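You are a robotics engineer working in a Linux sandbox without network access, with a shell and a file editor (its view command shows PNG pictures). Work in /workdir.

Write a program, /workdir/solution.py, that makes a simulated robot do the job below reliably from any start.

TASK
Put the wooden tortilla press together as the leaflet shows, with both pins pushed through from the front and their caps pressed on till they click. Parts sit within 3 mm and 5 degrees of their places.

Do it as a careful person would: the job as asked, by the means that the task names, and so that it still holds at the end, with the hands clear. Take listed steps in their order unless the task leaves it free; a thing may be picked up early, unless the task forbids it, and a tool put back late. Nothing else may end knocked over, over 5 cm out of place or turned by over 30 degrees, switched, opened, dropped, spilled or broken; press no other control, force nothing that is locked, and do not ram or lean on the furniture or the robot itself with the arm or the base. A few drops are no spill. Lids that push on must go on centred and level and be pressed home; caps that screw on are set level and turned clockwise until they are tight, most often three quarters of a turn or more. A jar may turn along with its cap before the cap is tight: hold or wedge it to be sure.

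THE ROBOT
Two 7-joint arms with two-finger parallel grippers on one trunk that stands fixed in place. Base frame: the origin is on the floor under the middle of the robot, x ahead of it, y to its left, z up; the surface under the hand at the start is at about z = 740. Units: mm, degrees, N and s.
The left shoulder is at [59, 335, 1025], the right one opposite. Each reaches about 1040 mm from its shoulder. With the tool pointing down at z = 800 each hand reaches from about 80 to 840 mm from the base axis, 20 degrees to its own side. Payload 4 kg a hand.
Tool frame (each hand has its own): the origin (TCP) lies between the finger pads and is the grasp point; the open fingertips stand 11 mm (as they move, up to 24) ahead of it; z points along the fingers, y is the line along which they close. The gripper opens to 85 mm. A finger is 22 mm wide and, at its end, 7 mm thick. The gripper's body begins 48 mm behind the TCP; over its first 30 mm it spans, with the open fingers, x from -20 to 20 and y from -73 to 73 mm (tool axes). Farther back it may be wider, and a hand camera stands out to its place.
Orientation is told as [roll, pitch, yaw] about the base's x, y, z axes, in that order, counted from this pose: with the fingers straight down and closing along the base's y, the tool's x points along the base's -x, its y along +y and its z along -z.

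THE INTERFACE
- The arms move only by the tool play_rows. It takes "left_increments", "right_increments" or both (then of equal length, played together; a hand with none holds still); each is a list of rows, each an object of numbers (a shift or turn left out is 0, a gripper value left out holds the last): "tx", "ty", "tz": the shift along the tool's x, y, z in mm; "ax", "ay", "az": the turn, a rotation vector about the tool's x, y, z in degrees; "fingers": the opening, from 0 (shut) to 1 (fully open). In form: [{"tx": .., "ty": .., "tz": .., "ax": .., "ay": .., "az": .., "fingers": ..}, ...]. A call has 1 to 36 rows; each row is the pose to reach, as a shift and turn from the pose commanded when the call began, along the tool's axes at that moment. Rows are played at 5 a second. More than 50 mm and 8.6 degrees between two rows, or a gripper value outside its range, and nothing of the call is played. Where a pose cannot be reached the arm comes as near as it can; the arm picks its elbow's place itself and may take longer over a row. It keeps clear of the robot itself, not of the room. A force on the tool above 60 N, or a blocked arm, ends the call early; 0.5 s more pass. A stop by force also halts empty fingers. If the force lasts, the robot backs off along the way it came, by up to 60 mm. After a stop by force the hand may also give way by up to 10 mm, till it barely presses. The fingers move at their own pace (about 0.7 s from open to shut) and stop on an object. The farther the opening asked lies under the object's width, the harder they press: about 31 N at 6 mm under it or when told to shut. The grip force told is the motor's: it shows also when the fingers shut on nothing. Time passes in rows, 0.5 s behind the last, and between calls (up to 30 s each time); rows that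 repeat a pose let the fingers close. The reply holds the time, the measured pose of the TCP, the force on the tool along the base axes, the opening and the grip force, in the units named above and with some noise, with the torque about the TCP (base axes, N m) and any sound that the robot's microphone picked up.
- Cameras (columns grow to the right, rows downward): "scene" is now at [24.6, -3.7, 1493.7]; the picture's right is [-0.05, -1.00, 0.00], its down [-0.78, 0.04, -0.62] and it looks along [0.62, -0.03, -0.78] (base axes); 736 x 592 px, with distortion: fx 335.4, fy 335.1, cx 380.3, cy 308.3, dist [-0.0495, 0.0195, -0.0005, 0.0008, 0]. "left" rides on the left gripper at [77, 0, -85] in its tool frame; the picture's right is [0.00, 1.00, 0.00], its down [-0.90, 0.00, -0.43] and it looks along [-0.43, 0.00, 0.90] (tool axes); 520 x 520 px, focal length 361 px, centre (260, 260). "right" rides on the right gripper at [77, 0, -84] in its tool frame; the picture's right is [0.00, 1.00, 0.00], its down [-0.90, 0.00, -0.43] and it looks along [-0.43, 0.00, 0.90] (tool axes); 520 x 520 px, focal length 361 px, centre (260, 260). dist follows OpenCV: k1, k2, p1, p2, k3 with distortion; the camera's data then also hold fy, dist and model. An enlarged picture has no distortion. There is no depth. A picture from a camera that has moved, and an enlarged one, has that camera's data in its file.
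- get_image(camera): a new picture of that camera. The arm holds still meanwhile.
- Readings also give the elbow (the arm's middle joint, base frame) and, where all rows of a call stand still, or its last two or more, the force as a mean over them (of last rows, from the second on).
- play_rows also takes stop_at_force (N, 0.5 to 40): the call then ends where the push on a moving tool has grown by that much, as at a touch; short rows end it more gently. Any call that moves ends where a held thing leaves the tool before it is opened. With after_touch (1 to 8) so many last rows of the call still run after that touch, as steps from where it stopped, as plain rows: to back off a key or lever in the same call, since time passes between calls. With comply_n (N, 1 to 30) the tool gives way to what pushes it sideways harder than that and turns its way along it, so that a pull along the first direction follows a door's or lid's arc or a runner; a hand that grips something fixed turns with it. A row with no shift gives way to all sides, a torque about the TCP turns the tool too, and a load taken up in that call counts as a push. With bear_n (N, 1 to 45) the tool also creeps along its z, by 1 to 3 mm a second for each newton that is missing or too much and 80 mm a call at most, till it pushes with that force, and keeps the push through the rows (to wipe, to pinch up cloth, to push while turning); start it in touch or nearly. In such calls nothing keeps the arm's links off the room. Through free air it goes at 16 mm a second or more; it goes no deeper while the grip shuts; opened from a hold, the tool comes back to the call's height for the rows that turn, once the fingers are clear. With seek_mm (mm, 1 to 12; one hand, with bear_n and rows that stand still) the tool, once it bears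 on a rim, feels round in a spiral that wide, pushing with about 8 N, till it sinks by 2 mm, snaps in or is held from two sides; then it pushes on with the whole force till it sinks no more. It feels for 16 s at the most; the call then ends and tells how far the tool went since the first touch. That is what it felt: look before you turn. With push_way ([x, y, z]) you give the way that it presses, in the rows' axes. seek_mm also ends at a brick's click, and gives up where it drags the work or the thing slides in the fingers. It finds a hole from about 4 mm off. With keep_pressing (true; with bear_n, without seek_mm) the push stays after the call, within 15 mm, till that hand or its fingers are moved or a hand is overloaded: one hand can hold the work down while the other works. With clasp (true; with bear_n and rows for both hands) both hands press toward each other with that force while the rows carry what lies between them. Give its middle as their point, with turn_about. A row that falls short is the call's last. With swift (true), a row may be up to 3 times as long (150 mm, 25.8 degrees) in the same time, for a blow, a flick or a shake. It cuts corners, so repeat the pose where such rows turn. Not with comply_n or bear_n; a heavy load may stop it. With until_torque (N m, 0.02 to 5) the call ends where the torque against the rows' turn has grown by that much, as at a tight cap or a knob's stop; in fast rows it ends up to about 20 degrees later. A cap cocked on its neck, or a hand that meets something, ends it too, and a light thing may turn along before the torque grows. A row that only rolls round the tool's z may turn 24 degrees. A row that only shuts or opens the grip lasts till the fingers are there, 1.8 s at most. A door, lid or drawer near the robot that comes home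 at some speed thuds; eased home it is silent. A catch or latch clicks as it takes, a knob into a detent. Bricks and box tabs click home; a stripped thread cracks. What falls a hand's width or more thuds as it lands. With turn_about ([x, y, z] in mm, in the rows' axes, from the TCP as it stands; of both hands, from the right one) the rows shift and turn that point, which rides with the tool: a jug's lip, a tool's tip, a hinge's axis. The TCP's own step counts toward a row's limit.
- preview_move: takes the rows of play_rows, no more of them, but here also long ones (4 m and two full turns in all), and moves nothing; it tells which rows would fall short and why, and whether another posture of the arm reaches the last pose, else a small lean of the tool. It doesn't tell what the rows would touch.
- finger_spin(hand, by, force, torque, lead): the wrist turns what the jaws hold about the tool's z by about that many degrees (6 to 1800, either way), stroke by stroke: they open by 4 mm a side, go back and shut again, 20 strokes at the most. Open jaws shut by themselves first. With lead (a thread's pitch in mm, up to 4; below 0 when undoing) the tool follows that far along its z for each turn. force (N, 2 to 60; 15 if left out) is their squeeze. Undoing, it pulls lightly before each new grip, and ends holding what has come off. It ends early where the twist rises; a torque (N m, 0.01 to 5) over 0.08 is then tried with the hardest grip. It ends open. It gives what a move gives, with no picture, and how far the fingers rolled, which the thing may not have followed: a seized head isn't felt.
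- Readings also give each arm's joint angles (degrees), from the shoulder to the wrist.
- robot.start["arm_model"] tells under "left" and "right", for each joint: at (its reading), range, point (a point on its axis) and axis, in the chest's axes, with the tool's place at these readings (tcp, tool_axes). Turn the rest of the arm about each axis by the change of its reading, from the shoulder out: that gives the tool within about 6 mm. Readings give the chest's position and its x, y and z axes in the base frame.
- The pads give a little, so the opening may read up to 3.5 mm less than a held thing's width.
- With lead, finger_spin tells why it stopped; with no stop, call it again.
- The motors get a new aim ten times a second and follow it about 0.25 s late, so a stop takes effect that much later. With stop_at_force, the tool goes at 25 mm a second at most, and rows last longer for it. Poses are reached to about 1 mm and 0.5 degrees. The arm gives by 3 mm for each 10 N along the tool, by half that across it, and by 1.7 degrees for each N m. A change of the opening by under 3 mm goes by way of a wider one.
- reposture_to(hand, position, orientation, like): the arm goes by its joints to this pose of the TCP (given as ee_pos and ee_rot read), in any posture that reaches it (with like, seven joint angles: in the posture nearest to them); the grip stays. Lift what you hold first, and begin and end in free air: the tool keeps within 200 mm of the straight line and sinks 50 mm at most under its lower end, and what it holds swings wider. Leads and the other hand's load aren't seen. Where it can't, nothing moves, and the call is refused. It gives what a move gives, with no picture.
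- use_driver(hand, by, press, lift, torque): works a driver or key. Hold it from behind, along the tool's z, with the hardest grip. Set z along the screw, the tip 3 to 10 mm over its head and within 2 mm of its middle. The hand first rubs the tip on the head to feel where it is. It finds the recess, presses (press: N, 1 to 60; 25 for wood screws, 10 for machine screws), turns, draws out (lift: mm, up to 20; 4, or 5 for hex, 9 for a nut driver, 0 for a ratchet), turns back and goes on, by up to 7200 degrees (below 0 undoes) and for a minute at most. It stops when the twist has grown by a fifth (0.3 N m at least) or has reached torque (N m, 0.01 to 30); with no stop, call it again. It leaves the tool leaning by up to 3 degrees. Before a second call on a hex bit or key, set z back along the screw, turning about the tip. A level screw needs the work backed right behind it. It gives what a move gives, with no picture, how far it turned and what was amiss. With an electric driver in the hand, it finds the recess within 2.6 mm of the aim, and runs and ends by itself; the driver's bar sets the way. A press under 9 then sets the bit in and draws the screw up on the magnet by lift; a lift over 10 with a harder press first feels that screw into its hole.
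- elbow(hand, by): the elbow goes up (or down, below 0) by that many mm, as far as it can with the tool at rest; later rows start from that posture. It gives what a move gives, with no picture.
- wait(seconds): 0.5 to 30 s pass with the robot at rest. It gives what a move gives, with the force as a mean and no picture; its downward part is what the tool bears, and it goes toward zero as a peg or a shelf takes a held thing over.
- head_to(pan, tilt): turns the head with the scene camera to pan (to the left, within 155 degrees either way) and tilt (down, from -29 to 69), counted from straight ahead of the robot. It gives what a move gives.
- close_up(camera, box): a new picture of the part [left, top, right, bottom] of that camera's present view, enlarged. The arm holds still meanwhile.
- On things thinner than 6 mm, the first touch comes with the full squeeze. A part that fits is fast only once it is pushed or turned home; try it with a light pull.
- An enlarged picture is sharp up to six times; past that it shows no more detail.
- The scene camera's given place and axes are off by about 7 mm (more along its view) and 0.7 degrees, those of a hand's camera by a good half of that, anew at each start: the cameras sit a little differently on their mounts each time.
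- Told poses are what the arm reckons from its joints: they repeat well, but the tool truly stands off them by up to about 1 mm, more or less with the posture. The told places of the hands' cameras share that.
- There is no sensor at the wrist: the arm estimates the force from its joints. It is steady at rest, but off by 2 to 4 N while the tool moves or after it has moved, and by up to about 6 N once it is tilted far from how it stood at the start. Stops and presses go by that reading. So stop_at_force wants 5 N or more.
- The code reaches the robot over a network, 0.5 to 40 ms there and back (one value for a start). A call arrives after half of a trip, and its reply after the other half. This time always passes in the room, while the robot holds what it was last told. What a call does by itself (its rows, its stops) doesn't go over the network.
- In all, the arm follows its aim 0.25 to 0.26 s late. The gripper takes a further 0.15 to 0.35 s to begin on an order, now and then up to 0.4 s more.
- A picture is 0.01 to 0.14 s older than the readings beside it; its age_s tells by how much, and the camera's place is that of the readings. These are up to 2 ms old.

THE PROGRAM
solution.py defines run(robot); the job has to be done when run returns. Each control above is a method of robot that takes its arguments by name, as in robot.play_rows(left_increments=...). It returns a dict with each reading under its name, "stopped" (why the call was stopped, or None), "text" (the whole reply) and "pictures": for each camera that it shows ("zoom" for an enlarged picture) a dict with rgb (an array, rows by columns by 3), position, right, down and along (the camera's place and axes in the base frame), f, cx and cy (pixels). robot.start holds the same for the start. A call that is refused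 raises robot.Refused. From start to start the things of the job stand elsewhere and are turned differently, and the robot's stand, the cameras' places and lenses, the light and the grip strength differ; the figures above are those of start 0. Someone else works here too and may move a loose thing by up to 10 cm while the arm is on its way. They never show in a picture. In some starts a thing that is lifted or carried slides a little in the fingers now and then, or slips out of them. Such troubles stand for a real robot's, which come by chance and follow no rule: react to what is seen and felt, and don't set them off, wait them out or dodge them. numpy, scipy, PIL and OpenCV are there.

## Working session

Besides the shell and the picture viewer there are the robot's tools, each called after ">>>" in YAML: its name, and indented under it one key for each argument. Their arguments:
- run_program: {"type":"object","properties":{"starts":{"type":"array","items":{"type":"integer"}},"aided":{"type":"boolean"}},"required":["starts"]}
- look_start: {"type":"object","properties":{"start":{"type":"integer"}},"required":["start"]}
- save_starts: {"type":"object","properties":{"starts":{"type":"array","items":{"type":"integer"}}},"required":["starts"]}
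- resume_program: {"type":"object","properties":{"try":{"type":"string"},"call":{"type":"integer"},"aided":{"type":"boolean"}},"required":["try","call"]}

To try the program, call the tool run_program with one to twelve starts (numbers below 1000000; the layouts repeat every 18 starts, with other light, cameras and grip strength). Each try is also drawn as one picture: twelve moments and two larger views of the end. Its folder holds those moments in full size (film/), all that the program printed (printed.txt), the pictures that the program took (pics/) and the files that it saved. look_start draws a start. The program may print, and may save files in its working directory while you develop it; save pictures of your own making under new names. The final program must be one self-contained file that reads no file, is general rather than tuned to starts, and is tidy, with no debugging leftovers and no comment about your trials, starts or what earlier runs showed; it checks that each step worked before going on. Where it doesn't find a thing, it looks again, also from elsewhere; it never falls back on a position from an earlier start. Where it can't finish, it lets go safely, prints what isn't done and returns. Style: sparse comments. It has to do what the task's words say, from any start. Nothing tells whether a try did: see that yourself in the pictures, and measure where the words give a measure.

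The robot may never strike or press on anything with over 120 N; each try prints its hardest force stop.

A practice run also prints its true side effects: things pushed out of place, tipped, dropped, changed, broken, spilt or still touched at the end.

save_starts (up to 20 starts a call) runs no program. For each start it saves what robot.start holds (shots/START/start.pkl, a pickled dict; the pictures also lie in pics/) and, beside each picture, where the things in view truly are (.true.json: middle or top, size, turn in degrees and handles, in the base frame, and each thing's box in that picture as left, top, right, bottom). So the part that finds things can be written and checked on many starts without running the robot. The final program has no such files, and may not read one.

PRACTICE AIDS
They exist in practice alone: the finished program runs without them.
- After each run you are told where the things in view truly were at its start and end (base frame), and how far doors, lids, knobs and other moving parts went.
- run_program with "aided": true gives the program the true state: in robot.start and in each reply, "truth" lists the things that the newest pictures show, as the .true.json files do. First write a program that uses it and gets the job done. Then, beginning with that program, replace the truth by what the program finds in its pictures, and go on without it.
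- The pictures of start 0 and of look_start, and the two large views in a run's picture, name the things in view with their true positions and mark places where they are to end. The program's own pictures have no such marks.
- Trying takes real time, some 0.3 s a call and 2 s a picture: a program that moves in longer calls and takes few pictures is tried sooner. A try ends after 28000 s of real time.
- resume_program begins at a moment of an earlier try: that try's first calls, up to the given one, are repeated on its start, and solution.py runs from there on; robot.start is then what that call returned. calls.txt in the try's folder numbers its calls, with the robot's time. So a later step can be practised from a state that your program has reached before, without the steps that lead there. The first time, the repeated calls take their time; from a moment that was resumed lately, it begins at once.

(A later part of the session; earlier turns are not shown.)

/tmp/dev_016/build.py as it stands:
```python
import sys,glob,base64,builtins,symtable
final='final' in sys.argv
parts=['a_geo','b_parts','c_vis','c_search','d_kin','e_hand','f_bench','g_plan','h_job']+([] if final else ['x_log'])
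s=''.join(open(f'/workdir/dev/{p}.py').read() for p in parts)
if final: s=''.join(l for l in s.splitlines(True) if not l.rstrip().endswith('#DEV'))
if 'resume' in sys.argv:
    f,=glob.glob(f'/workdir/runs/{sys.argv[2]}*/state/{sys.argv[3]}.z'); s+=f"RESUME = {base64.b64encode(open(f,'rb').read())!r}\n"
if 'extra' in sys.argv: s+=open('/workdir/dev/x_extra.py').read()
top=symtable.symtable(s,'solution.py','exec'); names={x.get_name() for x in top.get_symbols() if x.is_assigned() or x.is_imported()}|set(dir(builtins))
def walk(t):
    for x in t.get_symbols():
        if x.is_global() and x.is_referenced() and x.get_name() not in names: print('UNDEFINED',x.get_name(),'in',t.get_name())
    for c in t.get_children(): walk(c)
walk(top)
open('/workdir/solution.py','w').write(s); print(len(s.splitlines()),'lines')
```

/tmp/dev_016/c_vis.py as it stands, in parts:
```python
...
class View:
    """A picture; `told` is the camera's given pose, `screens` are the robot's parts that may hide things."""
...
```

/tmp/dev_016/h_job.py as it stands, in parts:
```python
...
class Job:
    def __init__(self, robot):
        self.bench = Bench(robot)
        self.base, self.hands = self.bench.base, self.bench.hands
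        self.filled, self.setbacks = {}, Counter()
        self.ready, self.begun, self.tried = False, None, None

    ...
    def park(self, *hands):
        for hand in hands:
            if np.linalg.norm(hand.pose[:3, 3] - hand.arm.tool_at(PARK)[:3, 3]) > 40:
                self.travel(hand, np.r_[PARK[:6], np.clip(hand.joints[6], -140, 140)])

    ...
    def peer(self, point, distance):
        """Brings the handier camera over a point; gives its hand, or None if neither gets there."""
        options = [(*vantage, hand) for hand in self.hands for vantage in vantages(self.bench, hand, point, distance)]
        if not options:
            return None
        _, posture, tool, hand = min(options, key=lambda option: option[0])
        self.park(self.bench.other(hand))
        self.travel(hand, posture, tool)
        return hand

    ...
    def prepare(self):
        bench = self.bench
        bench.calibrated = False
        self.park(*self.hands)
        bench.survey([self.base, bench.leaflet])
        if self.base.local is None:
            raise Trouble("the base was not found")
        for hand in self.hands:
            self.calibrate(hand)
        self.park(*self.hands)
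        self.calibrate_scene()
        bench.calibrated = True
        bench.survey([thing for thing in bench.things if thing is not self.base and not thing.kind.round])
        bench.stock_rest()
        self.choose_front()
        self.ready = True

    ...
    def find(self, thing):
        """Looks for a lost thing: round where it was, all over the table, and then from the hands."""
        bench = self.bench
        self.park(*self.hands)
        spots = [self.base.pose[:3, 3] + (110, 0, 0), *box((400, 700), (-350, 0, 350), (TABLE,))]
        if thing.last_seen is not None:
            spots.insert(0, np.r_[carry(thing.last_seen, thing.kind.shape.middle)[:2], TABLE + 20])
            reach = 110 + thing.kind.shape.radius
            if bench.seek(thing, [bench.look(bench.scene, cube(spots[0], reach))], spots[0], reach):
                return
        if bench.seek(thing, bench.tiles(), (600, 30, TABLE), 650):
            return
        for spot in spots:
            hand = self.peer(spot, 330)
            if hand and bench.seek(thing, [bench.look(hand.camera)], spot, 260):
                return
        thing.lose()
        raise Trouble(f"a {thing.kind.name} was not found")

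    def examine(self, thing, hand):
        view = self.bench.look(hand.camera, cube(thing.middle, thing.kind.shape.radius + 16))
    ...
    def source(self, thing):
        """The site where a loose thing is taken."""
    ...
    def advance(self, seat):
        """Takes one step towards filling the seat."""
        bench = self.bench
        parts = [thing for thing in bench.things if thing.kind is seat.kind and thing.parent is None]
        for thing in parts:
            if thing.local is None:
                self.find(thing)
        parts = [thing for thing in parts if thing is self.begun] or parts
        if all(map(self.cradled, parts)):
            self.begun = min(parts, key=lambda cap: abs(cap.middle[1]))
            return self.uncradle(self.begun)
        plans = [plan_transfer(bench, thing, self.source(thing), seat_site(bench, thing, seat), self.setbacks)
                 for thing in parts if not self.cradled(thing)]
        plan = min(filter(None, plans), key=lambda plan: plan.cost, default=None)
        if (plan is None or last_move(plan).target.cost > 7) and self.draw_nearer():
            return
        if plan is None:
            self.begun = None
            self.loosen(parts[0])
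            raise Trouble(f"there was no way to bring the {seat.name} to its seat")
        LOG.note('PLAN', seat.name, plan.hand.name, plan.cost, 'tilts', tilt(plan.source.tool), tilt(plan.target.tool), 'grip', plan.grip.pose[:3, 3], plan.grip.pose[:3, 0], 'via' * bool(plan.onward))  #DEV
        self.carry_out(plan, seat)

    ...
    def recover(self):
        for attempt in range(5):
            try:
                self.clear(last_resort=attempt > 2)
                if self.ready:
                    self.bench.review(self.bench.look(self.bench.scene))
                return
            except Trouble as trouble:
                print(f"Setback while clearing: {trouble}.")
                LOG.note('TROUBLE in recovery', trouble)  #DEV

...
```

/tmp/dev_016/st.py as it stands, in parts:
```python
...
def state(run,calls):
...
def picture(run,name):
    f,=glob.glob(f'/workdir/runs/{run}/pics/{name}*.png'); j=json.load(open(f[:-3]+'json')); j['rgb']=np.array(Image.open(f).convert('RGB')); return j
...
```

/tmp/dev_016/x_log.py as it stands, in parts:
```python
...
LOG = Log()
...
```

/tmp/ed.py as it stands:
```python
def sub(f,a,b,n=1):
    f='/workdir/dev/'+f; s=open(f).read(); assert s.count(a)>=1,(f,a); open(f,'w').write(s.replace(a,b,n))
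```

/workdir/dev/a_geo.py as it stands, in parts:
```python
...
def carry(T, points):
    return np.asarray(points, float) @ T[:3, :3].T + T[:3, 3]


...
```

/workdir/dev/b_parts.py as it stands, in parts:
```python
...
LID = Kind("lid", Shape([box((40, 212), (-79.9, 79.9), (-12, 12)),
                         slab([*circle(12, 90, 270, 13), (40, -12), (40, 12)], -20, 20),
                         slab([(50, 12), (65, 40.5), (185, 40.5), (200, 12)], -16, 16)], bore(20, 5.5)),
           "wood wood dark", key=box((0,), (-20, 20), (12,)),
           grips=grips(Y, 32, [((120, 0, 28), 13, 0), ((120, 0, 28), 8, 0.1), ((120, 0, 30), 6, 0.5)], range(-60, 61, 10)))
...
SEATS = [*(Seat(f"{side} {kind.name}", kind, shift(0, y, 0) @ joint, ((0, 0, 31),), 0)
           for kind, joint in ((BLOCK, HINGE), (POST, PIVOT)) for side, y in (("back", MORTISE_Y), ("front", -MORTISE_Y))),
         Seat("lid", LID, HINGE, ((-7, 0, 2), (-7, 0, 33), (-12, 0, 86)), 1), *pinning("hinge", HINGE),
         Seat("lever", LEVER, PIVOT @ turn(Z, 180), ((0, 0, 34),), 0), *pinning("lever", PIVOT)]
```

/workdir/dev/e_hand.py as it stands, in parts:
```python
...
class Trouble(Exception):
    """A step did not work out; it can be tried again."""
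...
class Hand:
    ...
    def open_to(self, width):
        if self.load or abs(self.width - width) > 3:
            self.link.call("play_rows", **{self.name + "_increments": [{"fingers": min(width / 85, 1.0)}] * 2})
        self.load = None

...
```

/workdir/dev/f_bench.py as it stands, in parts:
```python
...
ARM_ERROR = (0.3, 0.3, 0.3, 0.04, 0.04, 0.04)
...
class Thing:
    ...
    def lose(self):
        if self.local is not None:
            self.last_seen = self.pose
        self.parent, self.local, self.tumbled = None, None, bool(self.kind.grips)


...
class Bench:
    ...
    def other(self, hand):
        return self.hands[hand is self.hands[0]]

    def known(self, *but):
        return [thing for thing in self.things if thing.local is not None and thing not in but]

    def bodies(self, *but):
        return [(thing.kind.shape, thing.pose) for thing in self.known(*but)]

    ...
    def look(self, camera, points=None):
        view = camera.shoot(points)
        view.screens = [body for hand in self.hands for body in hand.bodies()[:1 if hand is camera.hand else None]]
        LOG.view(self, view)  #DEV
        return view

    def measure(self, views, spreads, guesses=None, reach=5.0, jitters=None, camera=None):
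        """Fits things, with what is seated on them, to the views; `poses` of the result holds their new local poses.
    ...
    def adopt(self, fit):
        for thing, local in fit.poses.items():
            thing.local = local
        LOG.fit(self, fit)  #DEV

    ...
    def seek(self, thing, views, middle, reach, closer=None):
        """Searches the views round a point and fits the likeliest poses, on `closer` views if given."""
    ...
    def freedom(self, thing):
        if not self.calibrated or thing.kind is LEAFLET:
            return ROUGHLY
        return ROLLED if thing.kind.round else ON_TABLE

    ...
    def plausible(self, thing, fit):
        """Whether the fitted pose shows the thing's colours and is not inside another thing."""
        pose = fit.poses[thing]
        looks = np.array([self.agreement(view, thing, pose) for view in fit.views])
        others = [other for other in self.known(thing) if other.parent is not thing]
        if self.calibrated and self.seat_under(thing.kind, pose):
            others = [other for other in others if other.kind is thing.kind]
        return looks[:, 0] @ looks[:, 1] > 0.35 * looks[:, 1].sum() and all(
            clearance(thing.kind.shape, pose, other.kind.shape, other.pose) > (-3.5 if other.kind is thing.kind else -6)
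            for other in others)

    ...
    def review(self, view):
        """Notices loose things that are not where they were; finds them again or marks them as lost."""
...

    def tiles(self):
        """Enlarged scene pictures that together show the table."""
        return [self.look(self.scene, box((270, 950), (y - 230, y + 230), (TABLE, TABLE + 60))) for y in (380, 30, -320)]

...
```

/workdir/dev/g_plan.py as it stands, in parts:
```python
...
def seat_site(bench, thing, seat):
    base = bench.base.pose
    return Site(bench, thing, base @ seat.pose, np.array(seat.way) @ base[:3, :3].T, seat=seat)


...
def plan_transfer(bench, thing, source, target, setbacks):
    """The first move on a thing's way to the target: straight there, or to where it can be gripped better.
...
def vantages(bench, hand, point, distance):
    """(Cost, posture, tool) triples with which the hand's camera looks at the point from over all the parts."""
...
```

View /tmp/a.png

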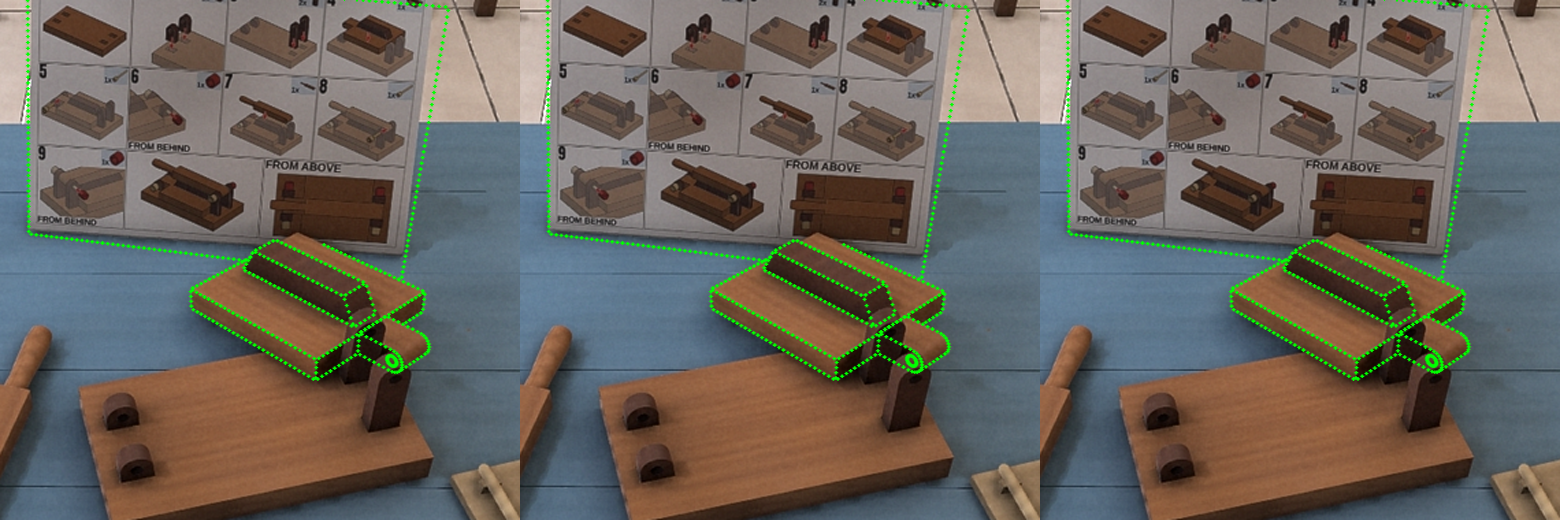

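```bash
cd /workdir/dev; export PYTHONPATH=$PYTHONPATH:.:/tmp; cat > /tmp/e1.py <<'EOF'
from ed import sub
sub('f_bench.py','''    def tiles(self):''','''    def refresh(self):
        """Follows loose things that may have been pushed, as by a falling part."""
        whole, tiles = self.look(self.scene), self.tiles()
        for thing in self.known():
            if thing.parent is None and not thing.tumbled and not thing.kind.round:
                views = [whole] if thing is self.leaflet else tiles
                stayed, *fits = (self.measure(views, {thing: np.multiply(self.freedom(thing), reach > 1)}, reach=reach)
                                 for reach in (1, 8, 25))
                fit = max(fits, key=lambda fit: fit.quality)
                if fit.quality > max(0.6, stayed.quality + 0.12):
                    self.adopt(fit)
        self.review(whole)

    def tiles(self):''')
sub('h_job.py','''                    self.bench.review(self.bench.look(self.bench.scene))
                return''','''                    self.bench.refresh()
                return''')
EOF
python3 /tmp/e1.py
cat > /tmp/t4.py <<'EOF'
from st import *
job,b=state('016_start119',156)
LOG.note=lambda *a:print(*a); LOG.verbose=False
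lid=b.things[1]
def V(n):
    v=View(picture('016_start119',n),b.scene); v.screens=[x for h in b.hands for x in h.bodies()]; return v
b.look=lambda *a:V('187_scene'); b.tiles=lambda:[V(n) for n in ['189_zoom','190_zoom','191_zoom']]
F=[]; m=b.measure
def mm(*a,**k): f=m(*a,**k); F.append(f); print([t.kind.name for t in f.poses],k,round(f.quality,2),f.x[:6]); return f
b.measure=mm
t0=time.time(); b.refresh(); print(time.time()-t0); b.measure=m
sp=np.r_[carry(lid.last_seen,LID.shape.middle)[:2],760]
print(b.seek(lid,[V('188_zoom')],sp,240))
p=plan_transfer(b,lid,job.source(lid),seat_site(b,lid,SEATS[4]),Counter()); print(p and (p.cost,p.hand.name,bool(p.onward)))
EOF
python3 /tmp/t4.py 2>&1 | cut -c1-250
```

```text
Traceback (most recent call last):
  File "/tmp/t4.py", line 11, in <module>
    t0=time.time(); b.refresh(); print(time.time()-t0); b.measure=m
                    ~~~~~~~~~^^
  File "<string>", line 1239, in refresh
  File "<string>", line 1239, in <genexpr>
  File "/tmp/t4.py", line 9, in mm
    def mm(*a,**k): f=m(*a,**k); F.append(f); print([t.kind.name for t in f.poses],k,round(f.quality,2),f.x[:6]); return f
                      ~^^^^^^^^
  File "<string>", line 1032, in measure
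  File "<string>", line 453, in __init__
  File "<string>", line 480, in improve
ValueError: need at least one array to stack
```

```bash
cd /workdir/dev; export PYTHONPATH=$PYTHONPATH:.:/tmp; cat > /tmp/e1.py <<'EOF'
from ed import sub
sub('f_bench.py','''                stayed, *fits = (self.measure(views, {thing: np.multiply(self.freedom(thing), reach > 1)}, reach=reach)
                                 for reach in (1, 8, 25))
                fit = max(fits, key=lambda fit: fit.quality)
                if fit.quality > max(0.6, stayed.quality + 0.12):''','''                fits = [self.measure(views, {thing: self.freedom(thing)}, reach=reach) for reach in (8, 25)]
                fit = max(fits, key=lambda fit: fit.quality)
                if fit.quality > max(0.6, self.measure(views, {thing: ARM_ERROR}, reach=1).quality + 0.12):''')
EOF
python3 /tmp/e1.py; python3 /tmp/t4.py 2>&1 | cut -c1-250
```

```text
['base'] {'reach': 8} 0.81 [-2.34 -2.12  0.17  0.05 -0.02 -0.94]
['base'] {'reach': 25} 0.81 [-2.34 -2.12  0.17  0.05 -0.02 -0.94]
['base'] {'reach': 1} 0.3 [-0.07 -0.15 -0.05 -0.   -0.    0.  ]
fit  ['scene', 'scene', 'scene'] q 0.81 [1.   0.82 0.76] base at [647.7 -66.1 754.4] yaw -75.5 dx [-2.3 -2.1  0.2  0.  -0.  -0.9] sd [0.6 0.2 0.7 0.2 0.2 0.2] sh 0.84/378
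['pin rest'] {'reach': 8} 0.86 [ 0.05 -0.02 -0.12  0.03  0.01  0.02]
['pin rest'] {'reach': 25} 0.86 [ 0.05 -0.02 -0.12  0.03  0.01  0.02]
['pin rest'] {'reach': 1} 0.86 [-0.01 -0.   -0.02  0.    0.    0.  ]
['lever'] {'reach': 8} 0.88 [-0.    0.01  0.02  0.02 -0.03 -0.04]
['lever'] {'reach': 25} 0.88 [-0.    0.01  0.02  0.02 -0.03 -0.04]
['lever'] {'reach': 1} 0.88 [-0.    0.02  0.01  0.   -0.   -0.  ]
['leaflet'] {'reach': 8} 0.48 [ 2.28 -0.89  0.2   0.03  0.11 -3.34]
['leaflet'] {'reach': 25} 0.49 [13.97  2.5   2.73 -0.28 -0.07  1.7 ]
['leaflet'] {'reach': 1} 0.21 [ 0.   -0.01 -0.   -0.   -0.   -0.  ]
1.9149203300476074
seek lid [0.48, 0.4, 0.38, 0.36, 0.35, 0.32, 0.32, 0.31, 0.28, 0.27, 0.25, 0.25, 0.2] 170 None
False
Traceback (most recent call last):
  File "/tmp/t4.py", line 14, in <module>
    p=plan_transfer(b,lid,job.source(lid),seat_site(b,lid,SEATS[4]),Counter()); print(p and (p.cost,p.hand.name,bool(p.onward)))
                          ~~~~~~~~~~^^^^^
  File "<string>", line 1897, in source
ValueError: matmul: Input operand 1 does not have enough dimensions (has 0, gufunc core with signature (n?,k),(k,m?)->(n?,m?) requires 1)
```

```bash
cd /workdir/dev; export PYTHONPATH=$PYTHONPATH:.:/tmp; cat > /tmp/e1.py <<'EOF'
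from ed import sub
sub('f_bench.py','''max(0.6, self.measure(views, {thing: ARM_ERROR}, reach=1).quality + 0.12)''','''max(0.45, self.measure(views, {thing: ARM_ERROR}, reach=1).quality + 0.15)''')
sub('f_bench.py','''        others = [other for other in self.known(thing) if other.parent is not thing]
''','''        others = [other for other in self.known(thing, self.leaflet) if other.parent is not thing]
''')
EOF
python3 /tmp/e1.py; python3 /tmp/t4.py 2>&1 | cut -c1-250 | tail -5; grep -n "class Trouble" -B3 -A3 e_hand.py | head -3
```

```text
1.9411883354187012
seek lid [0.54, 0.45, 0.41, 0.39, 0.36, 0.33, 0.31, 0.29, 0.29, 0.28, 0.27, 0.2] 60 0.94
fit  ['scene'] q 0.94 [0.94] lid at [ 789.6 -146.2  789.6] yaw 42.6 dx [ 5.9 -5.2 -6.6 -6.1  8.8 -3.6] sd [3.5 0.8 3.3 0.4 0.4 0.4] sh 0.94/254
True
(np.float64(4.853432769643281), 'right', False)
5-SCATTER = np.array([0.7, 0.7, 0.7, 0.15, 0.15, 0.15])
6-
7-
```

```bash
cd /workdir/dev; export PYTHONPATH=$PYTHONPATH:.:/tmp; cat > /tmp/e1.py <<'EOF'
from ed import sub
sub('h_job.py','''        options = [(*vantage, hand) for hand in self.hands for vantage in vantages(self.bench, hand, point, distance)]
''','''        for hand in self.hands:
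            hand.open_to(85)
        options = [(*vantage, hand) for hand in self.hands for vantage in vantages(self.bench, hand, point, distance)]
''')
sub('h_job.py','''        thing.lose()
        raise Trouble(f"a {thing.kind.name} was not found")
''','''        thing.lose()
        self.untraced.add(thing)
        print(f"A {thing.kind.name} was not found.")
''')
sub('h_job.py','''        parts = [thing for thing in bench.things if thing.kind is seat.kind and thing.parent is None]
        for thing in parts:
            if thing.local is None:
                self.find(thing)
        parts = [thing for thing in parts if thing is self.begun] or parts
''','''        for thing in bench.things:
            if thing.local is None and (thing.kind is seat.kind or thing not in self.untraced):
                self.find(thing)
        parts = [thing for thing in bench.known() if thing.kind is seat.kind and thing.parent is None]
        parts = [thing for thing in parts if thing is self.begun] or parts
        if not parts:
            raise Trouble(f"there is no {seat.kind.name} in sight")
''')
sub('h_job.py','''        self.filled, self.setbacks = {}, Counter()
''','''        self.filled, self.setbacks, self.untraced = {}, Counter(), set()
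''')
EOF
python3 /tmp/e1.py; grep -n "lose()" *.py | grep -v "^t_\|^x_"
```

```text
e_hand.py:115:            thing.lose()
f_bench.py:340:                        thing.lose()
h_job.py:262:        thing.lose()
h_job.py:269:            thing.lose()
h_job.py:351:                thing.lose()
```

```bash
cd /workdir/dev; export PYTHONPATH=$PYTHONPATH:.:/tmp; cat > /tmp/e1.py <<'EOF'
from ed import sub
sub('h_job.py','''        bench = self.bench
        self.park(*self.hands)
        spots =''','''        bench = self.bench
        self.untraced.discard(thing)
        self.park(*self.hands)
        spots =''')
EOF
python3 /tmp/e1.py; (timeout 500 python3 t_plan.py 0 8 9 11 13 > /tmp/p1.txt 2>&1 &) ; timeout 500 python3 t_fall.py "range(100,130)" 2>&1 | cut -c1-200; cat /tmp/p1.txt; python3 build.py
```

```text
100 L13 lever on table at [474. 143. 760.] up [ 0. -1.  0.] gap 40 base: l13.6/30>60  (3s)
101 L5 lever cap on pin rest at [ 525. -414.  761.] up [0. 1. 0.] gap 16 pin rest: r1.5/0>15  (5s)
102 L7 back lever post on base at [ 494. -141.  822.] up [0. 0. 1.] gap 16 base: r0.1/0>0  (0s)
103 L9 back hinge block on table at [569. 223. 765.] up [0. 0. 1.] gap 13 lever post: r3.7/45>45  (0s)
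104 L12 lever on table at [619. 335. 753.] up [0. 0. 1.] gap 40 base: l4.5/15>15  (0s)
105 L5 lid on table at [ 738. -453.  766.] up [0. 0. 1.] gap 40 base: r2.6/10>10  (1s)
106 L9 lever cap on pin rest at [ 588. -469.  761.] up [0. 1. 1.] gap 16 pin rest: r2.9/0>30  (4s)
107 L1 hinge pin on base at [ 559. -103.  827.] up [1. 0. 0.] gap 0 lever post: NONE (6s)
108 L0 lever on table at [670. -12. 760.] up [ 0. -1.  0.] gap 40 base: NONE (1s)
109 L9 front lever post on base at [ 694. -211.  785.] up [1. 0. 0.] gap 10 lever post: r7.1/30>30 r2.2/30>60  (3s)
110 L10 lever cap on pin rest at [ 323. -296.  760.] up [-1.  0.  0.] gap 16 pin rest: r8.1/45>45 r2.2/0>15  (54s)
111 L8 back lever post on table at [403. 351. 792.] up [0. 0. 1.] gap 40 base: l2.8/45>45  (0s)
112 L3 front hinge block on table at [356. 279. 765.] up [0. 0. 1.] gap 16 lever: l0.9/0>0  (0s)
113 L5 back hinge block on table at [443. 424. 765.] up [0. 0. 1.] gap 40 base: l2.9/30>30  (0s)
114 L2 hinge cap on lid at [537.   7. 805.] up [ 0. -1.  1.] gap 10 lever post: l4.2/0>0  (11s)
115 L11 hinge pin on pin rest at [ 521. -289.  807.] up [1. 0. 0.] gap 16 pin rest: NONE (4s)
116 L4 back lever post on base at [547. -45. 779.] up [ 0. -1.  0.] gap 16 base: r3.9/15>75  (0s)
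117 L2 lever pin on pin rest at [ 487. -229.  759.] up [ 0.  1. -1.] gap 16 pin rest: r1.3/11>21  (6s)
118 L7 lever cap on pin rest at [ 383. -498.  761.] up [ 0. -1.  1.] gap 16 pin rest: r3.2/0>30  (9s)
119 L7 lever cap on pin rest at [ 392. -427.  761.] up [0. 0. 1.] gap 16 pin rest: r3.1/0>30  (8s)
120 L5 lever on table at [629. 126. 753.] up [ 0.  0. -1.] gap 7 base: l4.2/0>0  (1s)
121 L4 lid on table at [ 703. -432.  766.] up [0. 0. 1.] gap 39 pin rest: r3.1/0>0  (1s)
122 L15 lever on table at [411. 240. 753.] up [0. 0. 1.] gap 40 base: l1.0/15>15  (0s)
123 L0 hinge pin on lid at [448.  21. 803.] up [ 0.  1. -1.] gap 16 lid: l1.6/11>15  (4s)
124 L15 hinge cap on table at [404. -96. 750.] up [-1.  0.  0.] gap 39 lid: r9.3/45>45 l3.3/15>15  (48s)
125 L8 lever on table at [525. 240. 760.] up [ 0. -1.  0.] gap 40 base: l13.1/30>60  (3s)
126 L5 back hinge block on base at [529. -48. 779.] up [ 0. -1.  0.] gap 16 base: r6.5/45>45 r0.8/15>15  (3s)
127 L9 back hinge block on table at [824. 305. 765.] up [0. 0. 1.] gap 40 base: l6.1/30>30 r1.8/30>30  (5s)
128 L12 hinge pin on pin rest at [ 570. -357.  759.] up [0. 0. 1.] gap 16 pin rest: r3.5/11>21  (5s)
129 L9 front hinge block on table at [878. 448. 755.] up [1. 0. 0.] gap 40 base: l7.4/30>30 r2.6/45>45  (12s)
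0 yaw -112 l0.4/0>0 (0) | l0.4/0>0 (0) | l0.4/15>15 (0) | l0.3/15>15 (0) | r1.5/10>10 (0) | l4.6/15>15 (12) | r3.7/0>15b15 (7) | l5.3/17>15 (0) | r2.4/15>21 (8) | r1.6/0>30b15 (6)
8 yaw -90 l1.1/15>15 (0) | l0.9/15>15 (0) | l2.8/45>45 (0) | l1.5/30>30 (0) | r5.0/10>10+r1.7/10>10 (7) | r2.8/15>21 (5) | r8.2/0>0+l4.3/15>21b30 (56) | l1.9/30>30 (0) | r1.4/15>15 (5) | r3.1/15>33b30 (5)
9 yaw -103 l5.4/15>15+r1.8/30>30 (15) | l5.2/30>30+r1.3/15>15 (7) | r2.5/30>30 (0) | r3.5/45>45 (0) | r4.2/10>10+r0.6/10>10 (4) | r2.3/15>15 (4) | r4.8/15>21b30 (6) | l7.2/15>15+r2.9/15>15 (4) | r1.3/15>15 (4) | r2.9/0>30b30 (4)
11 yaw -74 l0.8/15>15 (0) | l0.8/15>15 (0) | l1.8/30>30 (0) | l1.7/30>30 (0) | r2.5/12>10 (0) | r1.8/15>15 (5) | r4.1/15>21b30 (9) | l1.7/15>15 (0) | r1.5/15>21 (6) | r3.9/15>15b45 (5)
2305 lines
```

>>> run_program:
  starts: [216,217,218,220,222,223,224,225,227,229,231,233]
  aided: true

```text
start 216: the program ran to its end; ended at 630 s after 332 calls; force stops 0; side effects: none; picture: runs/017_start216/film.png
truly, at the start (base frame, mm): wooden press base middle [550.0, 79.0, 755.0], turned 68.0 degrees; short hinge block middle [437.0, 422.0, 765.0], turned 44.0 degrees; tall lever post middle [514.0, 294.0, 792.0], turned 92.0 degrees; short hinge block middle [670.0, 359.0, 765.0], turned -4.0 degrees; tall lever post middle [729.0, 344.0, 792.0], turned 138.0 degrees; wooden press lid middle [700.0, -411.0, 766.0], turned 55.0 degrees; wooden press lever middle [773.0, 54.0, 753.0], turned 85.0 degrees; wooden hinge pin middle [454.0, -211.0, 761.0], turned -85.0 degrees; wooden hinge pin middle [459.0, -266.0, 761.0], turned -85.0 degrees; pin cap middle [464.0, -326.0, 761.0], turned -85.0 degrees; pin cap middle [469.0, -381.0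, 761.0], turned -85.0 degrees; pin rest middle [461.0, -296.0, 750.0], turned -85.0 degrees
truly, at the end (base frame, mm): wooden press base middle [550.0, 79.0, 755.0], turned 68.0 degrees; short hinge block middle [620.0, 174.0, 773.0], turned 68.0 degrees; tall lever post middle [536.0, -38.0, 800.0], turned 68.0 degrees; short hinge block middle [564.0, 196.0, 773.0], turned 68.0 degrees; tall lever post middle [480.0, -16.0, 800.0], turned 69.0 degrees; wooden press lid middle [555.0, 93.0, 796.0], turned -112.0 degrees; wooden press lever middle [556.0, 93.0, 836.0], turned -111.0 degrees; wooden hinge pin middle [589.0, 187.0, 782.0], turned -112.0 degrees; wooden hinge pin middle [504.0, -26.0, 835.0], turned -112.0 degrees; pin cap middle [640.0, 167.0, 782.0], turned -112.0 degrees; pin cap middle [555.0, -46.0, 836.0], turned -112.0 degrees
The press is assembled.

start 217: the program ran to its end; ended at 676 s after 334 calls; force stops 0; side effects: none; picture: runs/017_start217/film.png
truly, at the start (base frame, mm): wooden press base middle [607.0, -6.0, 755.0], turned 67.0 degrees; short hinge block middle [660.0, 255.0, 765.0], turned 77.0 degrees; tall lever post middle [467.0, 206.0, 792.0], turned -89.0 degrees; short hinge block middle [413.0, 9.0, 765.0], turned 116.0 degrees; tall lever post middle [557.0, 286.0, 792.0], turned -88.0 degrees; wooden press lid middle [734.0, -413.0, 766.0], turned 121.0 degrees; wooden press lever middle [442.0, 392.0, 753.0], turned -86.0 degrees; wooden hinge pin middle [501.0, -262.0, 761.0], turned -102.0 degrees; wooden hinge pin middle [489.0, -315.0, 761.0], turned -102.0 degrees; pin cap middle [476.0, -374.0, 761.0], turned -102.0 degrees; pin cap middle [465.0, -428.0, 761.0], turned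 -102.0 degrees; pin rest middle [483.0, -345.0, 750.0], turned -102.0 degrees
truly, at the end (base frame, mm): wooden press base middle [607.0, -6.0, 755.0], turned 67.0 degrees; tall lever post middle [591.0, -123.0, 800.0], turned -113.0 degrees; short hinge block middle [625.0, 110.0, 773.0], turned 67.0 degrees; tall lever post middle [535.0, -99.0, 800.0], turned -113.0 degrees; wooden press lid middle [613.0, 7.0, 796.0], turned -113.0 degrees; wooden press lever middle [615.0, 7.0, 836.0], turned -113.0 degrees; wooden hinge pin middle [649.0, 100.0, 782.0], turned -113.0 degrees; wooden hinge pin middle [559.0, -110.0, 836.0], turned -113.0 degrees; pin cap middle [609.0, -131.0, 836.0], turned -113.0 degrees
The press is assembled.

start 218: the program ran to its end; ended at 666 s after 342 calls; force stops 0; side effects: none; picture: runs/017_start218/film.png
truly, at the start (base frame, mm): wooden press base middle [471.0, 90.0, 755.0], turned 85.0 degrees; tall lever post middle [655.0, 199.0, 792.0], turned 3.0 degrees; short hinge block middle [440.0, 374.0, 765.0], turned -116.0 degrees; tall lever post middle [676.0, 453.0, 792.0], turned 177.0 degrees; wooden press lid middle [698.0, -214.0, 766.0], turned -2.0 degrees; wooden press lever middle [605.0, 411.0, 753.0], turned 86.0 degrees; wooden hinge pin middle [475.0, -161.0, 761.0], turned -84.0 degrees; wooden hinge pin middle [481.0, -216.0, 761.0], turned -84.0 degrees; pin cap middle [487.0, -276.0, 761.0], turned -84.0 degrees; pin cap middle [493.0, -331.0, 761.0], turned -84.0 degrees; pin rest middle [484.0, -246.0, 750.0], turned -84.0 degrees; leaflet middle [855.0, 214.0, 873.0], turned -79.0 degrees
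truly, at the end (base frame, mm): wooden press base middle [472.0, 90.0, 755.0], turned 85.0 degrees; tall lever post middle [433.0, -22.0, 800.0], turned -95.0 degrees; short hinge block middle [451.0, 206.0, 773.0], turned -95.0 degrees; tall lever post middle [493.0, -27.0, 800.0], turned 85.0 degrees; wooden press lid middle [473.0, 104.0, 796.0], turned -95.0 degrees; wooden press lever middle [475.0, 105.0, 836.0], turned -95.0 degrees; wooden hinge pin middle [477.0, 204.0, 782.0], turned -95.0 degrees; wooden hinge pin middle [459.0, -24.0, 835.0], turned -95.0 degrees; pin cap middle [532.0, 200.0, 782.0], turned -95.0 degrees; pin cap middle [513.0, -29.0, 835.0], turned -95.0 degrees
The press is assembled.

start 220: the program ran to its end; ended at 660 s after 340 calls; force stops 0; side effects: none; picture: runs/017_start220/film.png
truly, at the start (base frame, mm): wooden press base middle [641.0, -45.0, 755.0], turned -159.0 degrees; short hinge block middle [386.0, 381.0, 765.0], turned -75.0 degrees; tall lever post middle [570.0, 247.0, 792.0], turned 100.0 degrees; short hinge block middle [486.0, 396.0, 765.0], turned -50.0 degrees; tall lever post middle [524.0, 299.0, 792.0], turned -166.0 degrees; wooden press lid middle [711.0, -405.0, 766.0], turned -114.0 degrees; wooden press lever middle [709.0, 453.0, 753.0], turned -180.0 degrees; wooden hinge pin middle [471.0, -248.0, 761.0], turned -89.0 degrees; wooden hinge pin middle [472.0, -303.0, 761.0], turned -89.0 degrees; pin cap middle [473.0, -363.0, 761.0], turned -89.0 degrees; pin cap middle [474.0, -418.0, 761.0], turned -89.0 degrees; pin rest middle [473.0, -333.0, 750.0], turned -89.0 degrees
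truly, at the end (base frame, mm): wooden press base middle [641.0, -45.0, 755.0], turned -159.0 degrees; short hinge block middle [759.0, -32.0, 773.0], turned 21.0 degrees; tall lever post middle [524.0, -58.0, 800.0], turned -159.0 degrees; short hinge block middle [737.0, 24.0, 773.0], turned -160.0 degrees; tall lever post middle [546.0, -114.0, 800.0], turned -159.0 degrees; wooden press lid middle [655.0, -40.0, 796.0], turned -159.0 degrees; wooden press lever middle [656.0, -41.0, 836.0], turned -160.0 degrees; wooden hinge pin middle [747.0, 0.0, 782.0], turned -159.0 degrees; wooden hinge pin middle [534.0, -82.0, 835.0], turned -159.0 degrees; pin cap middle [766.0, -51.0, 782.0], turned -159.0 degrees; pin cap middle [553.0, -133.0, 835.0], turned -159.0 degrees
The press is assembled.

start 222: the program ran to its end; ended at 673 s after 340 calls; force stops 0; side effects: none; picture: runs/017_start222/film.png
truly, at the start (base frame, mm): wooden press base middle [628.0, 54.0, 755.0], turned 29.0 degrees; short hinge block middle [477.0, 253.0, 765.0], turned -107.0 degrees; tall lever post middle [627.0, 462.0, 792.0], turned -66.0 degrees; short hinge block middle [503.0, 341.0, 765.0], turned -118.0 degrees; tall lever post middle [763.0, 416.0, 792.0], turned -64.0 degrees; wooden press lid middle [738.0, -281.0, 766.0], turned -63.0 degrees; wooden press lever middle [739.0, 282.0, 753.0], turned -171.0 degrees; wooden hinge pin middle [491.0, -197.0, 761.0], turned -89.0 degrees; wooden hinge pin middle [493.0, -252.0, 761.0], turned -89.0 degrees; pin cap middle [494.0, -312.0, 761.0], turned -89.0 degrees; pin cap middle [495.0, -367.0, 761.0], turned -89.0 degrees; pin rest middle [493.0, -282.0, 750.0], turned -89.0 degrees
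truly, at the end (base frame, mm): wooden press base middle [628.0, 53.0, 755.0], turned 29.0 degrees; short hinge block middle [714.0, 136.0, 773.0], turned 29.0 degrees; tall lever post middle [544.0, -29.0, 800.0], turned 29.0 degrees; short hinge block middle [743.0, 83.0, 773.0], turned 29.0 degrees; tall lever post middle [514.0, 23.0, 800.0], turned -151.0 degrees; wooden press lid middle [641.0, 60.0, 796.0], turned -151.0 degrees; wooden press lever middle [642.0, 59.0, 836.0], turned -151.0 degrees; wooden hinge pin middle [726.0, 113.0, 782.0], turned -151.0 degrees; wooden hinge pin middle [527.0, 1.0, 836.0], turned -151.0 degrees; pin cap middle [753.0, 65.0, 782.0], turned -151.0 degrees; pin cap middle [554.0, -47.0, 836.0], turned -151.0 degrees
The press is assembled.

start 223: the program ran to its end; ended at 1252 s after 414 calls; force stops 0; side effects: press lever on the floor; picture: runs/017_start223/film.png
truly, at the start (base frame, mm): wooden press base middle [498.0, -84.0, 755.0], turned -90.0 degrees; short hinge block middle [581.0, 406.0, 765.0], turned 77.0 degrees; tall lever post middle [494.0, 119.0, 792.0], turned -69.0 degrees; short hinge block middle [434.0, 206.0, 765.0], turned -173.0 degrees; tall lever post middle [357.0, 82.0, 792.0], turned 78.0 degrees; wooden press lid middle [621.0, -384.0, 766.0], turned 97.0 degrees; wooden press lever middle [278.0, 121.0, 753.0], turned 89.0 degrees; wooden hinge pin middle [398.0, -323.0, 761.0], turned -108.0 degrees; wooden hinge pin middle [381.0, -375.0, 761.0], turned -108.0 degrees; pin cap middle [362.0, -432.0, 761.0], turned -108.0 degrees; pin cap middle [345.0, -485.0, 761.0], turned -108.0 degrees; pin rest middle [372.0, -403.0, 750.0], turned -108.0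 degrees; leaflet middle [741.0, 31.0, 873.0], turned -90.0 degrees
truly, at the end (base frame, mm): wooden press base middle [512.0, -104.0, 755.0], turned -63.0 degrees; short hinge block middle [487.0, 12.0, 773.0], turned 117.0 degrees; tall lever post middle [536.0, -220.0, 800.0], turned -63.0 degrees; short hinge block middle [355.0, -114.0, 774.0], turned -175.0 degrees; tall lever post middle [590.0, -193.0, 800.0], turned 117.0 degrees; wooden press lid middle [452.0, -64.0, 811.0], turned 2.0 degrees; wooden press lever middle [142.0, 354.0, 13.0], turned 170.0 degrees; wooden hinge pin middle [355.0, -112.0, 786.0], turned 1.0 degrees; wooden hinge pin middle [380.0, -376.0, 761.0], turned -107.0 degrees; pin cap middle [362.0, -434.0, 761.0], turned -110.0 degrees; pin cap middle [345.0, -487.0, 761.0], turned -108.0 degrees
Setback with the hinge pin: the base is not where it was.
Setback with the hinge pin: the base is not where it was.
Setback with the hinge pin: there was no way to bring the hinge pin to its seat.
Setback with the hinge pin: there was no way to bring the hinge pin to its seat.
Setback with the hinge pin: there was no way to bring the hinge pin to its seat.
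Setback with the hinge pin: there was no way to bring the hinge pin to its seat.
Setback with the hinge pin: there was no way to bring the hinge pin to its seat.
Setback with the hinge pin: there was no way to bring the hinge pin to its seat.
Setback with the hinge pin: there was no way to bring the hinge pin to its seat.
Not done: hinge pin, hinge cap, lever, lever pin, lever cap.

start 224: the program ran to its end; ended at 797 s after 389 calls; force stops 0; side effects: none; picture: runs/017_start224/film.png
truly, at the start (base frame, mm): wooden press base middle [720.0, -21.0, 755.0], turned 89.0 degrees; short hinge block middle [835.0, 338.0, 765.0], turned 170.0 degrees; tall lever post middle [438.0, 346.0, 792.0], turned 30.0 degrees; short hinge block middle [590.0, 101.0, 765.0], turned 141.0 degrees; tall lever post middle [699.0, 457.0, 792.0], turned -75.0 degrees; wooden press lid middle [733.0, -350.0, 766.0], turned -38.0 degrees; wooden press lever middle [566.0, 260.0, 753.0], turned 4.0 degrees; wooden hinge pin middle [494.0, -270.0, 761.0], turned -93.0 degrees; wooden hinge pin middle [491.0, -325.0, 761.0], turned -93.0 degrees; pin cap middle [489.0, -385.0, 761.0], turned -93.0 degrees; pin cap middle [486.0, -440.0, 761.0], turned -93.0 degrees; pin rest middle [490.0, -355.0, 750.0], turned -93.0 degrees
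truly, at the end (base frame, mm): wooden press base middle [719.0, -20.0, 755.0], turned 89.0 degrees; short hinge block middle [691.0, 94.0, 773.0], turned 89.0 degrees; tall lever post middle [748.0, -135.0, 800.0], turned -91.0 degrees; short hinge block middle [750.0, 94.0, 773.0], turned 89.0 degrees; tall lever post middle [688.0, -134.0, 800.0], turned -91.0 degrees; wooden press lid middle [720.0, -6.0, 796.0], turned -90.0 degrees; wooden press lever middle [719.0, -5.0, 836.0], turned -91.0 degrees; wooden hinge pin middle [716.0, 94.0, 782.0], turned -90.0 degrees; wooden hinge pin middle [713.0, -135.0, 835.0], turned -90.0 degrees; pin cap middle [768.0, -135.0, 835.0], turned -90.0 degrees
Setback with the front lever post: the lever post slipped out of the fingers.
Setback while clearing: the left arm was stopped: stopped (left hand): the held thing left the tool; the commanded pose is now the measured one.
The press is assembled.

start 225: the program ran to its end; ended at 933 s after 474 calls; force stops 0; side effects: none; picture: runs/017_start225/film.png
truly, at the start (base frame, mm): wooden press base middle [741.0, -104.0, 755.0], turned -102.0 degrees; short hinge block middle [614.0, 195.0, 765.0], turned 137.0 degrees; tall lever post middle [673.0, 263.0, 792.0], turned -162.0 degrees; short hinge block middle [836.0, 392.0, 765.0], turned -135.0 degrees; tall lever post middle [530.0, 258.0, 792.0], turned -148.0 degrees; wooden press lid middle [765.0, -417.0, 766.0], turned -20.0 degrees; wooden press lever middle [658.0, 115.0, 753.0], turned -5.0 degrees; wooden hinge pin middle [555.0, -275.0, 761.0], turned -90.0 degrees; wooden hinge pin middle [555.0, -330.0, 761.0], turned -90.0 degrees; pin cap middle [555.0, -391.0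, 761.0], turned -90.0 degrees; pin cap middle [555.0, -446.0, 761.0], turned -90.0 degrees; pin rest middle [555.0, -360.0, 750.0], turned -90.0 degrees
truly, at the end (base frame, mm): wooden press base middle [675.0, -93.0, 755.0], turned -98.0 degrees; short hinge block middle [721.0, 16.0, 773.0], turned 82.0 degrees; tall lever post middle [630.0, -202.0, 800.0], turned -98.0 degrees; short hinge block middle [661.0, 25.0, 773.0], turned 82.0 degrees; tall lever post middle [689.0, -211.0, 800.0], turned -98.0 degrees; wooden press lid middle [670.0, -77.0, 796.0], turned -102.0 degrees; wooden press lever middle [658.0, 115.0, 753.0], turned -5.0 degrees; wooden hinge pin middle [686.0, 22.0, 782.0], turned -100.0 degrees; wooden hinge pin middle [555.0, -331.0, 761.0], turned -90.0 degrees; pin cap middle [551.0, 225.0, 751.0], turned -90.0 degrees; pin cap middle [555.0, -446.0, 761.0], turned -90.0 degrees
Setback with the hinge cap: the base is not where it was.
Setback with the hinge cap: the base is not where it was.
Setback with the hinge cap: the base is not where it was.
Setback with the hinge cap: the base is not where it was.
Setback with the hinge cap: the base is not where it was.
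Setback with the hinge cap: the base is not where it was.
Setback with the hinge cap: the base is not where it was.
Setback with the hinge cap: the base is not where it was.
Setback with the hinge cap: the base is not where it was.
Not done: hinge cap, lever, lever pin, lever cap.

start 227: the program ran to its end; ended at 697 s after 345 calls; force stops 0; side effects: none; picture: runs/017_start227/film.png
truly, at the start (base frame, mm): wooden press base middle [649.0, -64.0, 755.0], turned 106.0 degrees; short hinge block middle [544.0, 265.0, 765.0], turned 17.0 degrees; tall lever post middle [753.0, 264.0, 792.0], turned 146.0 degrees; short hinge block middle [761.0, 380.0, 765.0], turned 59.0 degrees; tall lever post middle [607.0, 253.0, 792.0], turned -4.0 degrees; wooden press lid middle [805.0, -417.0, 766.0], turned 98.0 degrees; wooden press lever middle [640.0, 173.0, 753.0], turned 166.0 degrees; wooden hinge pin middle [548.0, -284.0, 761.0], turned -75.0 degrees; wooden hinge pin middle [562.0, -337.0, 761.0], turned -75.0 degrees; pin cap middle [578.0, -396.0, 761.0], turned -75.0 degrees; pin cap middle [592.0, -449.0, 761.0], turned -75.0 degrees; pin rest middle [570.0, -366.0, 750.0], turned -75.0 degrees
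truly, at the end (base frame, mm): wooden press base middle [649.0, -64.0, 755.0], turned 106.0 degrees; short hinge block middle [590.0, 38.0, 773.0], turned -75.0 degrees; tall lever post middle [709.0, -166.0, 800.0], turned 106.0 degrees; short hinge block middle [647.0, 54.0, 773.0], turned -75.0 degrees; tall lever post middle [652.0, -183.0, 800.0], turned -74.0 degrees; wooden press lid middle [645.0, -51.0, 796.0], turned -75.0 degrees; wooden press lever middle [646.0, -50.0, 836.0], turned -75.0 degrees; wooden hinge pin middle [614.0, 45.0, 782.0], turned -75.0 degrees; wooden hinge pin middle [676.0, -176.0, 835.0], turned -74.0 degrees; pin cap middle [729.0, -160.0, 835.0], turned -74.0 degrees
The press is assembled.

start 229: the program ran to its end; ended at 806 s after 368 calls; force stops 0; side effects: none; picture: runs/017_start229/film.png
truly, at the start (base frame, mm): wooden press base middle [684.0, 70.0, 755.0], turned -76.0 degrees; short hinge block middle [411.0, -74.0, 765.0], turned -32.0 degrees; tall lever post middle [421.0, 232.0, 792.0], turned 96.0 degrees; short hinge block middle [667.0, 263.0, 765.0], turned -148.0 degrees; tall lever post middle [503.0, 280.0, 792.0], turned -79.0 degrees; wooden press lid middle [699.0, -364.0, 766.0], turned -10.0 degrees; wooden press lever middle [503.0, 100.0, 753.0], turned 97.0 degrees; wooden hinge pin middle [487.0, -225.0, 761.0], turned -95.0 degrees; wooden hinge pin middle [482.0, -279.0, 761.0], turned -95.0 degrees; pin cap middle [476.0, -340.0, 761.0], turned -95.0 degrees; pin cap middle [471.0, -394.0, 761.0], turned -95.0 degrees; pin rest middle [479.0, -309.0, 750.0], turned -95.0 degrees
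truly, at the end (base frame, mm): wooden press base middle [684.0, 70.0, 755.0], turned -76.0 degrees; short hinge block middle [627.0, 174.0, 773.0], turned 104.0 degrees; tall lever post middle [683.0, -48.0, 800.0], turned 104.0 degrees; short hinge block middle [685.0, 189.0, 773.0], turned 104.0 degrees; tall lever post middle [741.0, -33.0, 800.0], turned -76.0 degrees; wooden press lid middle [680.0, 84.0, 796.0], turned -76.0 degrees; wooden press lever middle [681.0, 85.0, 836.0], turned -76.0 degrees; wooden hinge pin middle [652.0, 181.0, 782.0], turned -76.0 degrees; wooden hinge pin middle [709.0, -42.0, 836.0], turned -76.0 degrees; pin cap middle [762.0, -28.0, 835.0], turned -76.0 degrees
The press is assembled.

start 231: the program ran to its end; ended at 673 s after 338 calls; force stops 0; side effects: none; picture: runs/017_start231/film.png
truly, at the start (base frame, mm): wooden press base middle [484.0, 11.0, 755.0], turned -31.0 degrees; short hinge block middle [332.0, 357.0, 765.0], turned -44.0 degrees; tall lever post middle [294.0, 411.0, 792.0], turned -133.0 degrees; short hinge block middle [284.0, 178.0, 765.0], turned 86.0 degrees; tall lever post middle [535.0, 320.0, 792.0], turned 80.0 degrees; wooden press lid middle [616.0, -357.0, 766.0], turned -75.0 degrees; wooden press lever middle [462.0, 243.0, 753.0], turned 176.0 degrees; wooden hinge pin middle [332.0, -196.0, 761.0], turned -89.0 degrees; wooden hinge pin middle [333.0, -251.0, 761.0], turned -89.0 degrees; pin cap middle [333.0, -312.0, 761.0], turned -89.0 degrees; pin cap middle [334.0, -367.0, 761.0], turned -89.0 degrees; pin rest middle [333.0, -281.0, 750.0], turned -89.0 degrees; leaflet middle [838.0, 24.0, 873.0], turned -88.0 degrees
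truly, at the end (base frame, mm): wooden press base middle [484.0, 11.0, 755.0], turned -32.0 degrees; short hinge block middle [403.0, 97.0, 773.0], turned -32.0 degrees; tall lever post middle [597.0, -23.0, 800.0], turned -32.0 degrees; short hinge block middle [371.0, 46.0, 773.0], turned -32.0 degrees; tall lever post middle [566.0, -74.0, 800.0], turned 148.0 degrees; wooden press lid middle [472.0, 19.0, 796.0], turned -32.0 degrees; wooden press lever middle [471.0, 20.0, 836.0], turned -32.0 degrees; wooden hinge pin middle [385.0, 68.0, 782.0], turned -31.0 degrees; wooden hinge pin middle [580.0, -52.0, 835.0], turned -31.0 degrees; pin cap middle [413.0, 115.0, 782.0], turned -31.0 degrees; pin cap middle [608.0, -5.0, 835.0], turned -31.0 degrees
The press is assembled.

start 233: the program ran to its end; ended at 711 s after 386 calls; force stops 0; side effects: none; picture: runs/017_start233/film.png
truly, at the start (base frame, mm): wooden press base middle [597.0, -118.0, 755.0], turned 12.0 degrees; short hinge block middle [414.0, 256.0, 765.0], turned -100.0 degrees; tall lever post middle [504.0, 435.0, 792.0], turned 82.0 degrees; short hinge block middle [754.0, 243.0, 765.0], turned 162.0 degrees; tall lever post middle [490.0, 321.0, 792.0], turned 173.0 degrees; wooden press lid middle [608.0, -382.0, 766.0], turned 74.0 degrees; wooden press lever middle [470.0, 104.0, 753.0], turned -159.0 degrees; wooden hinge pin middle [384.0, -307.0, 761.0], turned -85.0 degrees; wooden hinge pin middle [389.0, -362.0, 761.0], turned -85.0 degrees; pin cap middle [394.0, -422.0, 761.0], turned -85.0 degrees; pin cap middle [398.0, -477.0, 761.0], turned -85.0 degrees; pin rest middle [391.0, -392.0, 750.0], turned -85.0 degrees
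truly, at the end (base frame, mm): wooden press base middle [597.0, -118.0, 755.0], turned 12.0 degrees; short hinge block middle [715.0, -124.0, 773.0], turned -168.0 degrees; tall lever post middle [479.0, -112.0, 800.0], turned -168.0 degrees; short hinge block middle [703.0, -65.0, 773.0], turned -169.0 degrees; tall lever post middle [491.0, -170.0, 800.0], turned -168.0 degrees; wooden press lid middle [611.0, -115.0, 796.0], turned -168.0 degrees; wooden press lever middle [612.0, -116.0, 836.0], turned -168.0 degrees; wooden hinge pin middle [708.0, -90.0, 782.0], turned -168.0 degrees; wooden hinge pin middle [485.0, -137.0, 835.0], turned -168.0 degrees; pin cap middle [719.0, -144.0, 782.0], turned -168.0 degrees; pin cap middle [496.0, -191.0, 835.0], turned -168.0 degrees
Setback with the back lever post: the lever post slipped out of the fingers.
Setback with the back lever post: the lever post slipped out of the fingers.
Setback with the lever: the lever slipped out of the fingers.
Setback while clearing: the right hand did not get there: stopped in row 1 (right hand): the held thing left the tool; the commanded pose is now the measured one.
The press is assembled.
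```

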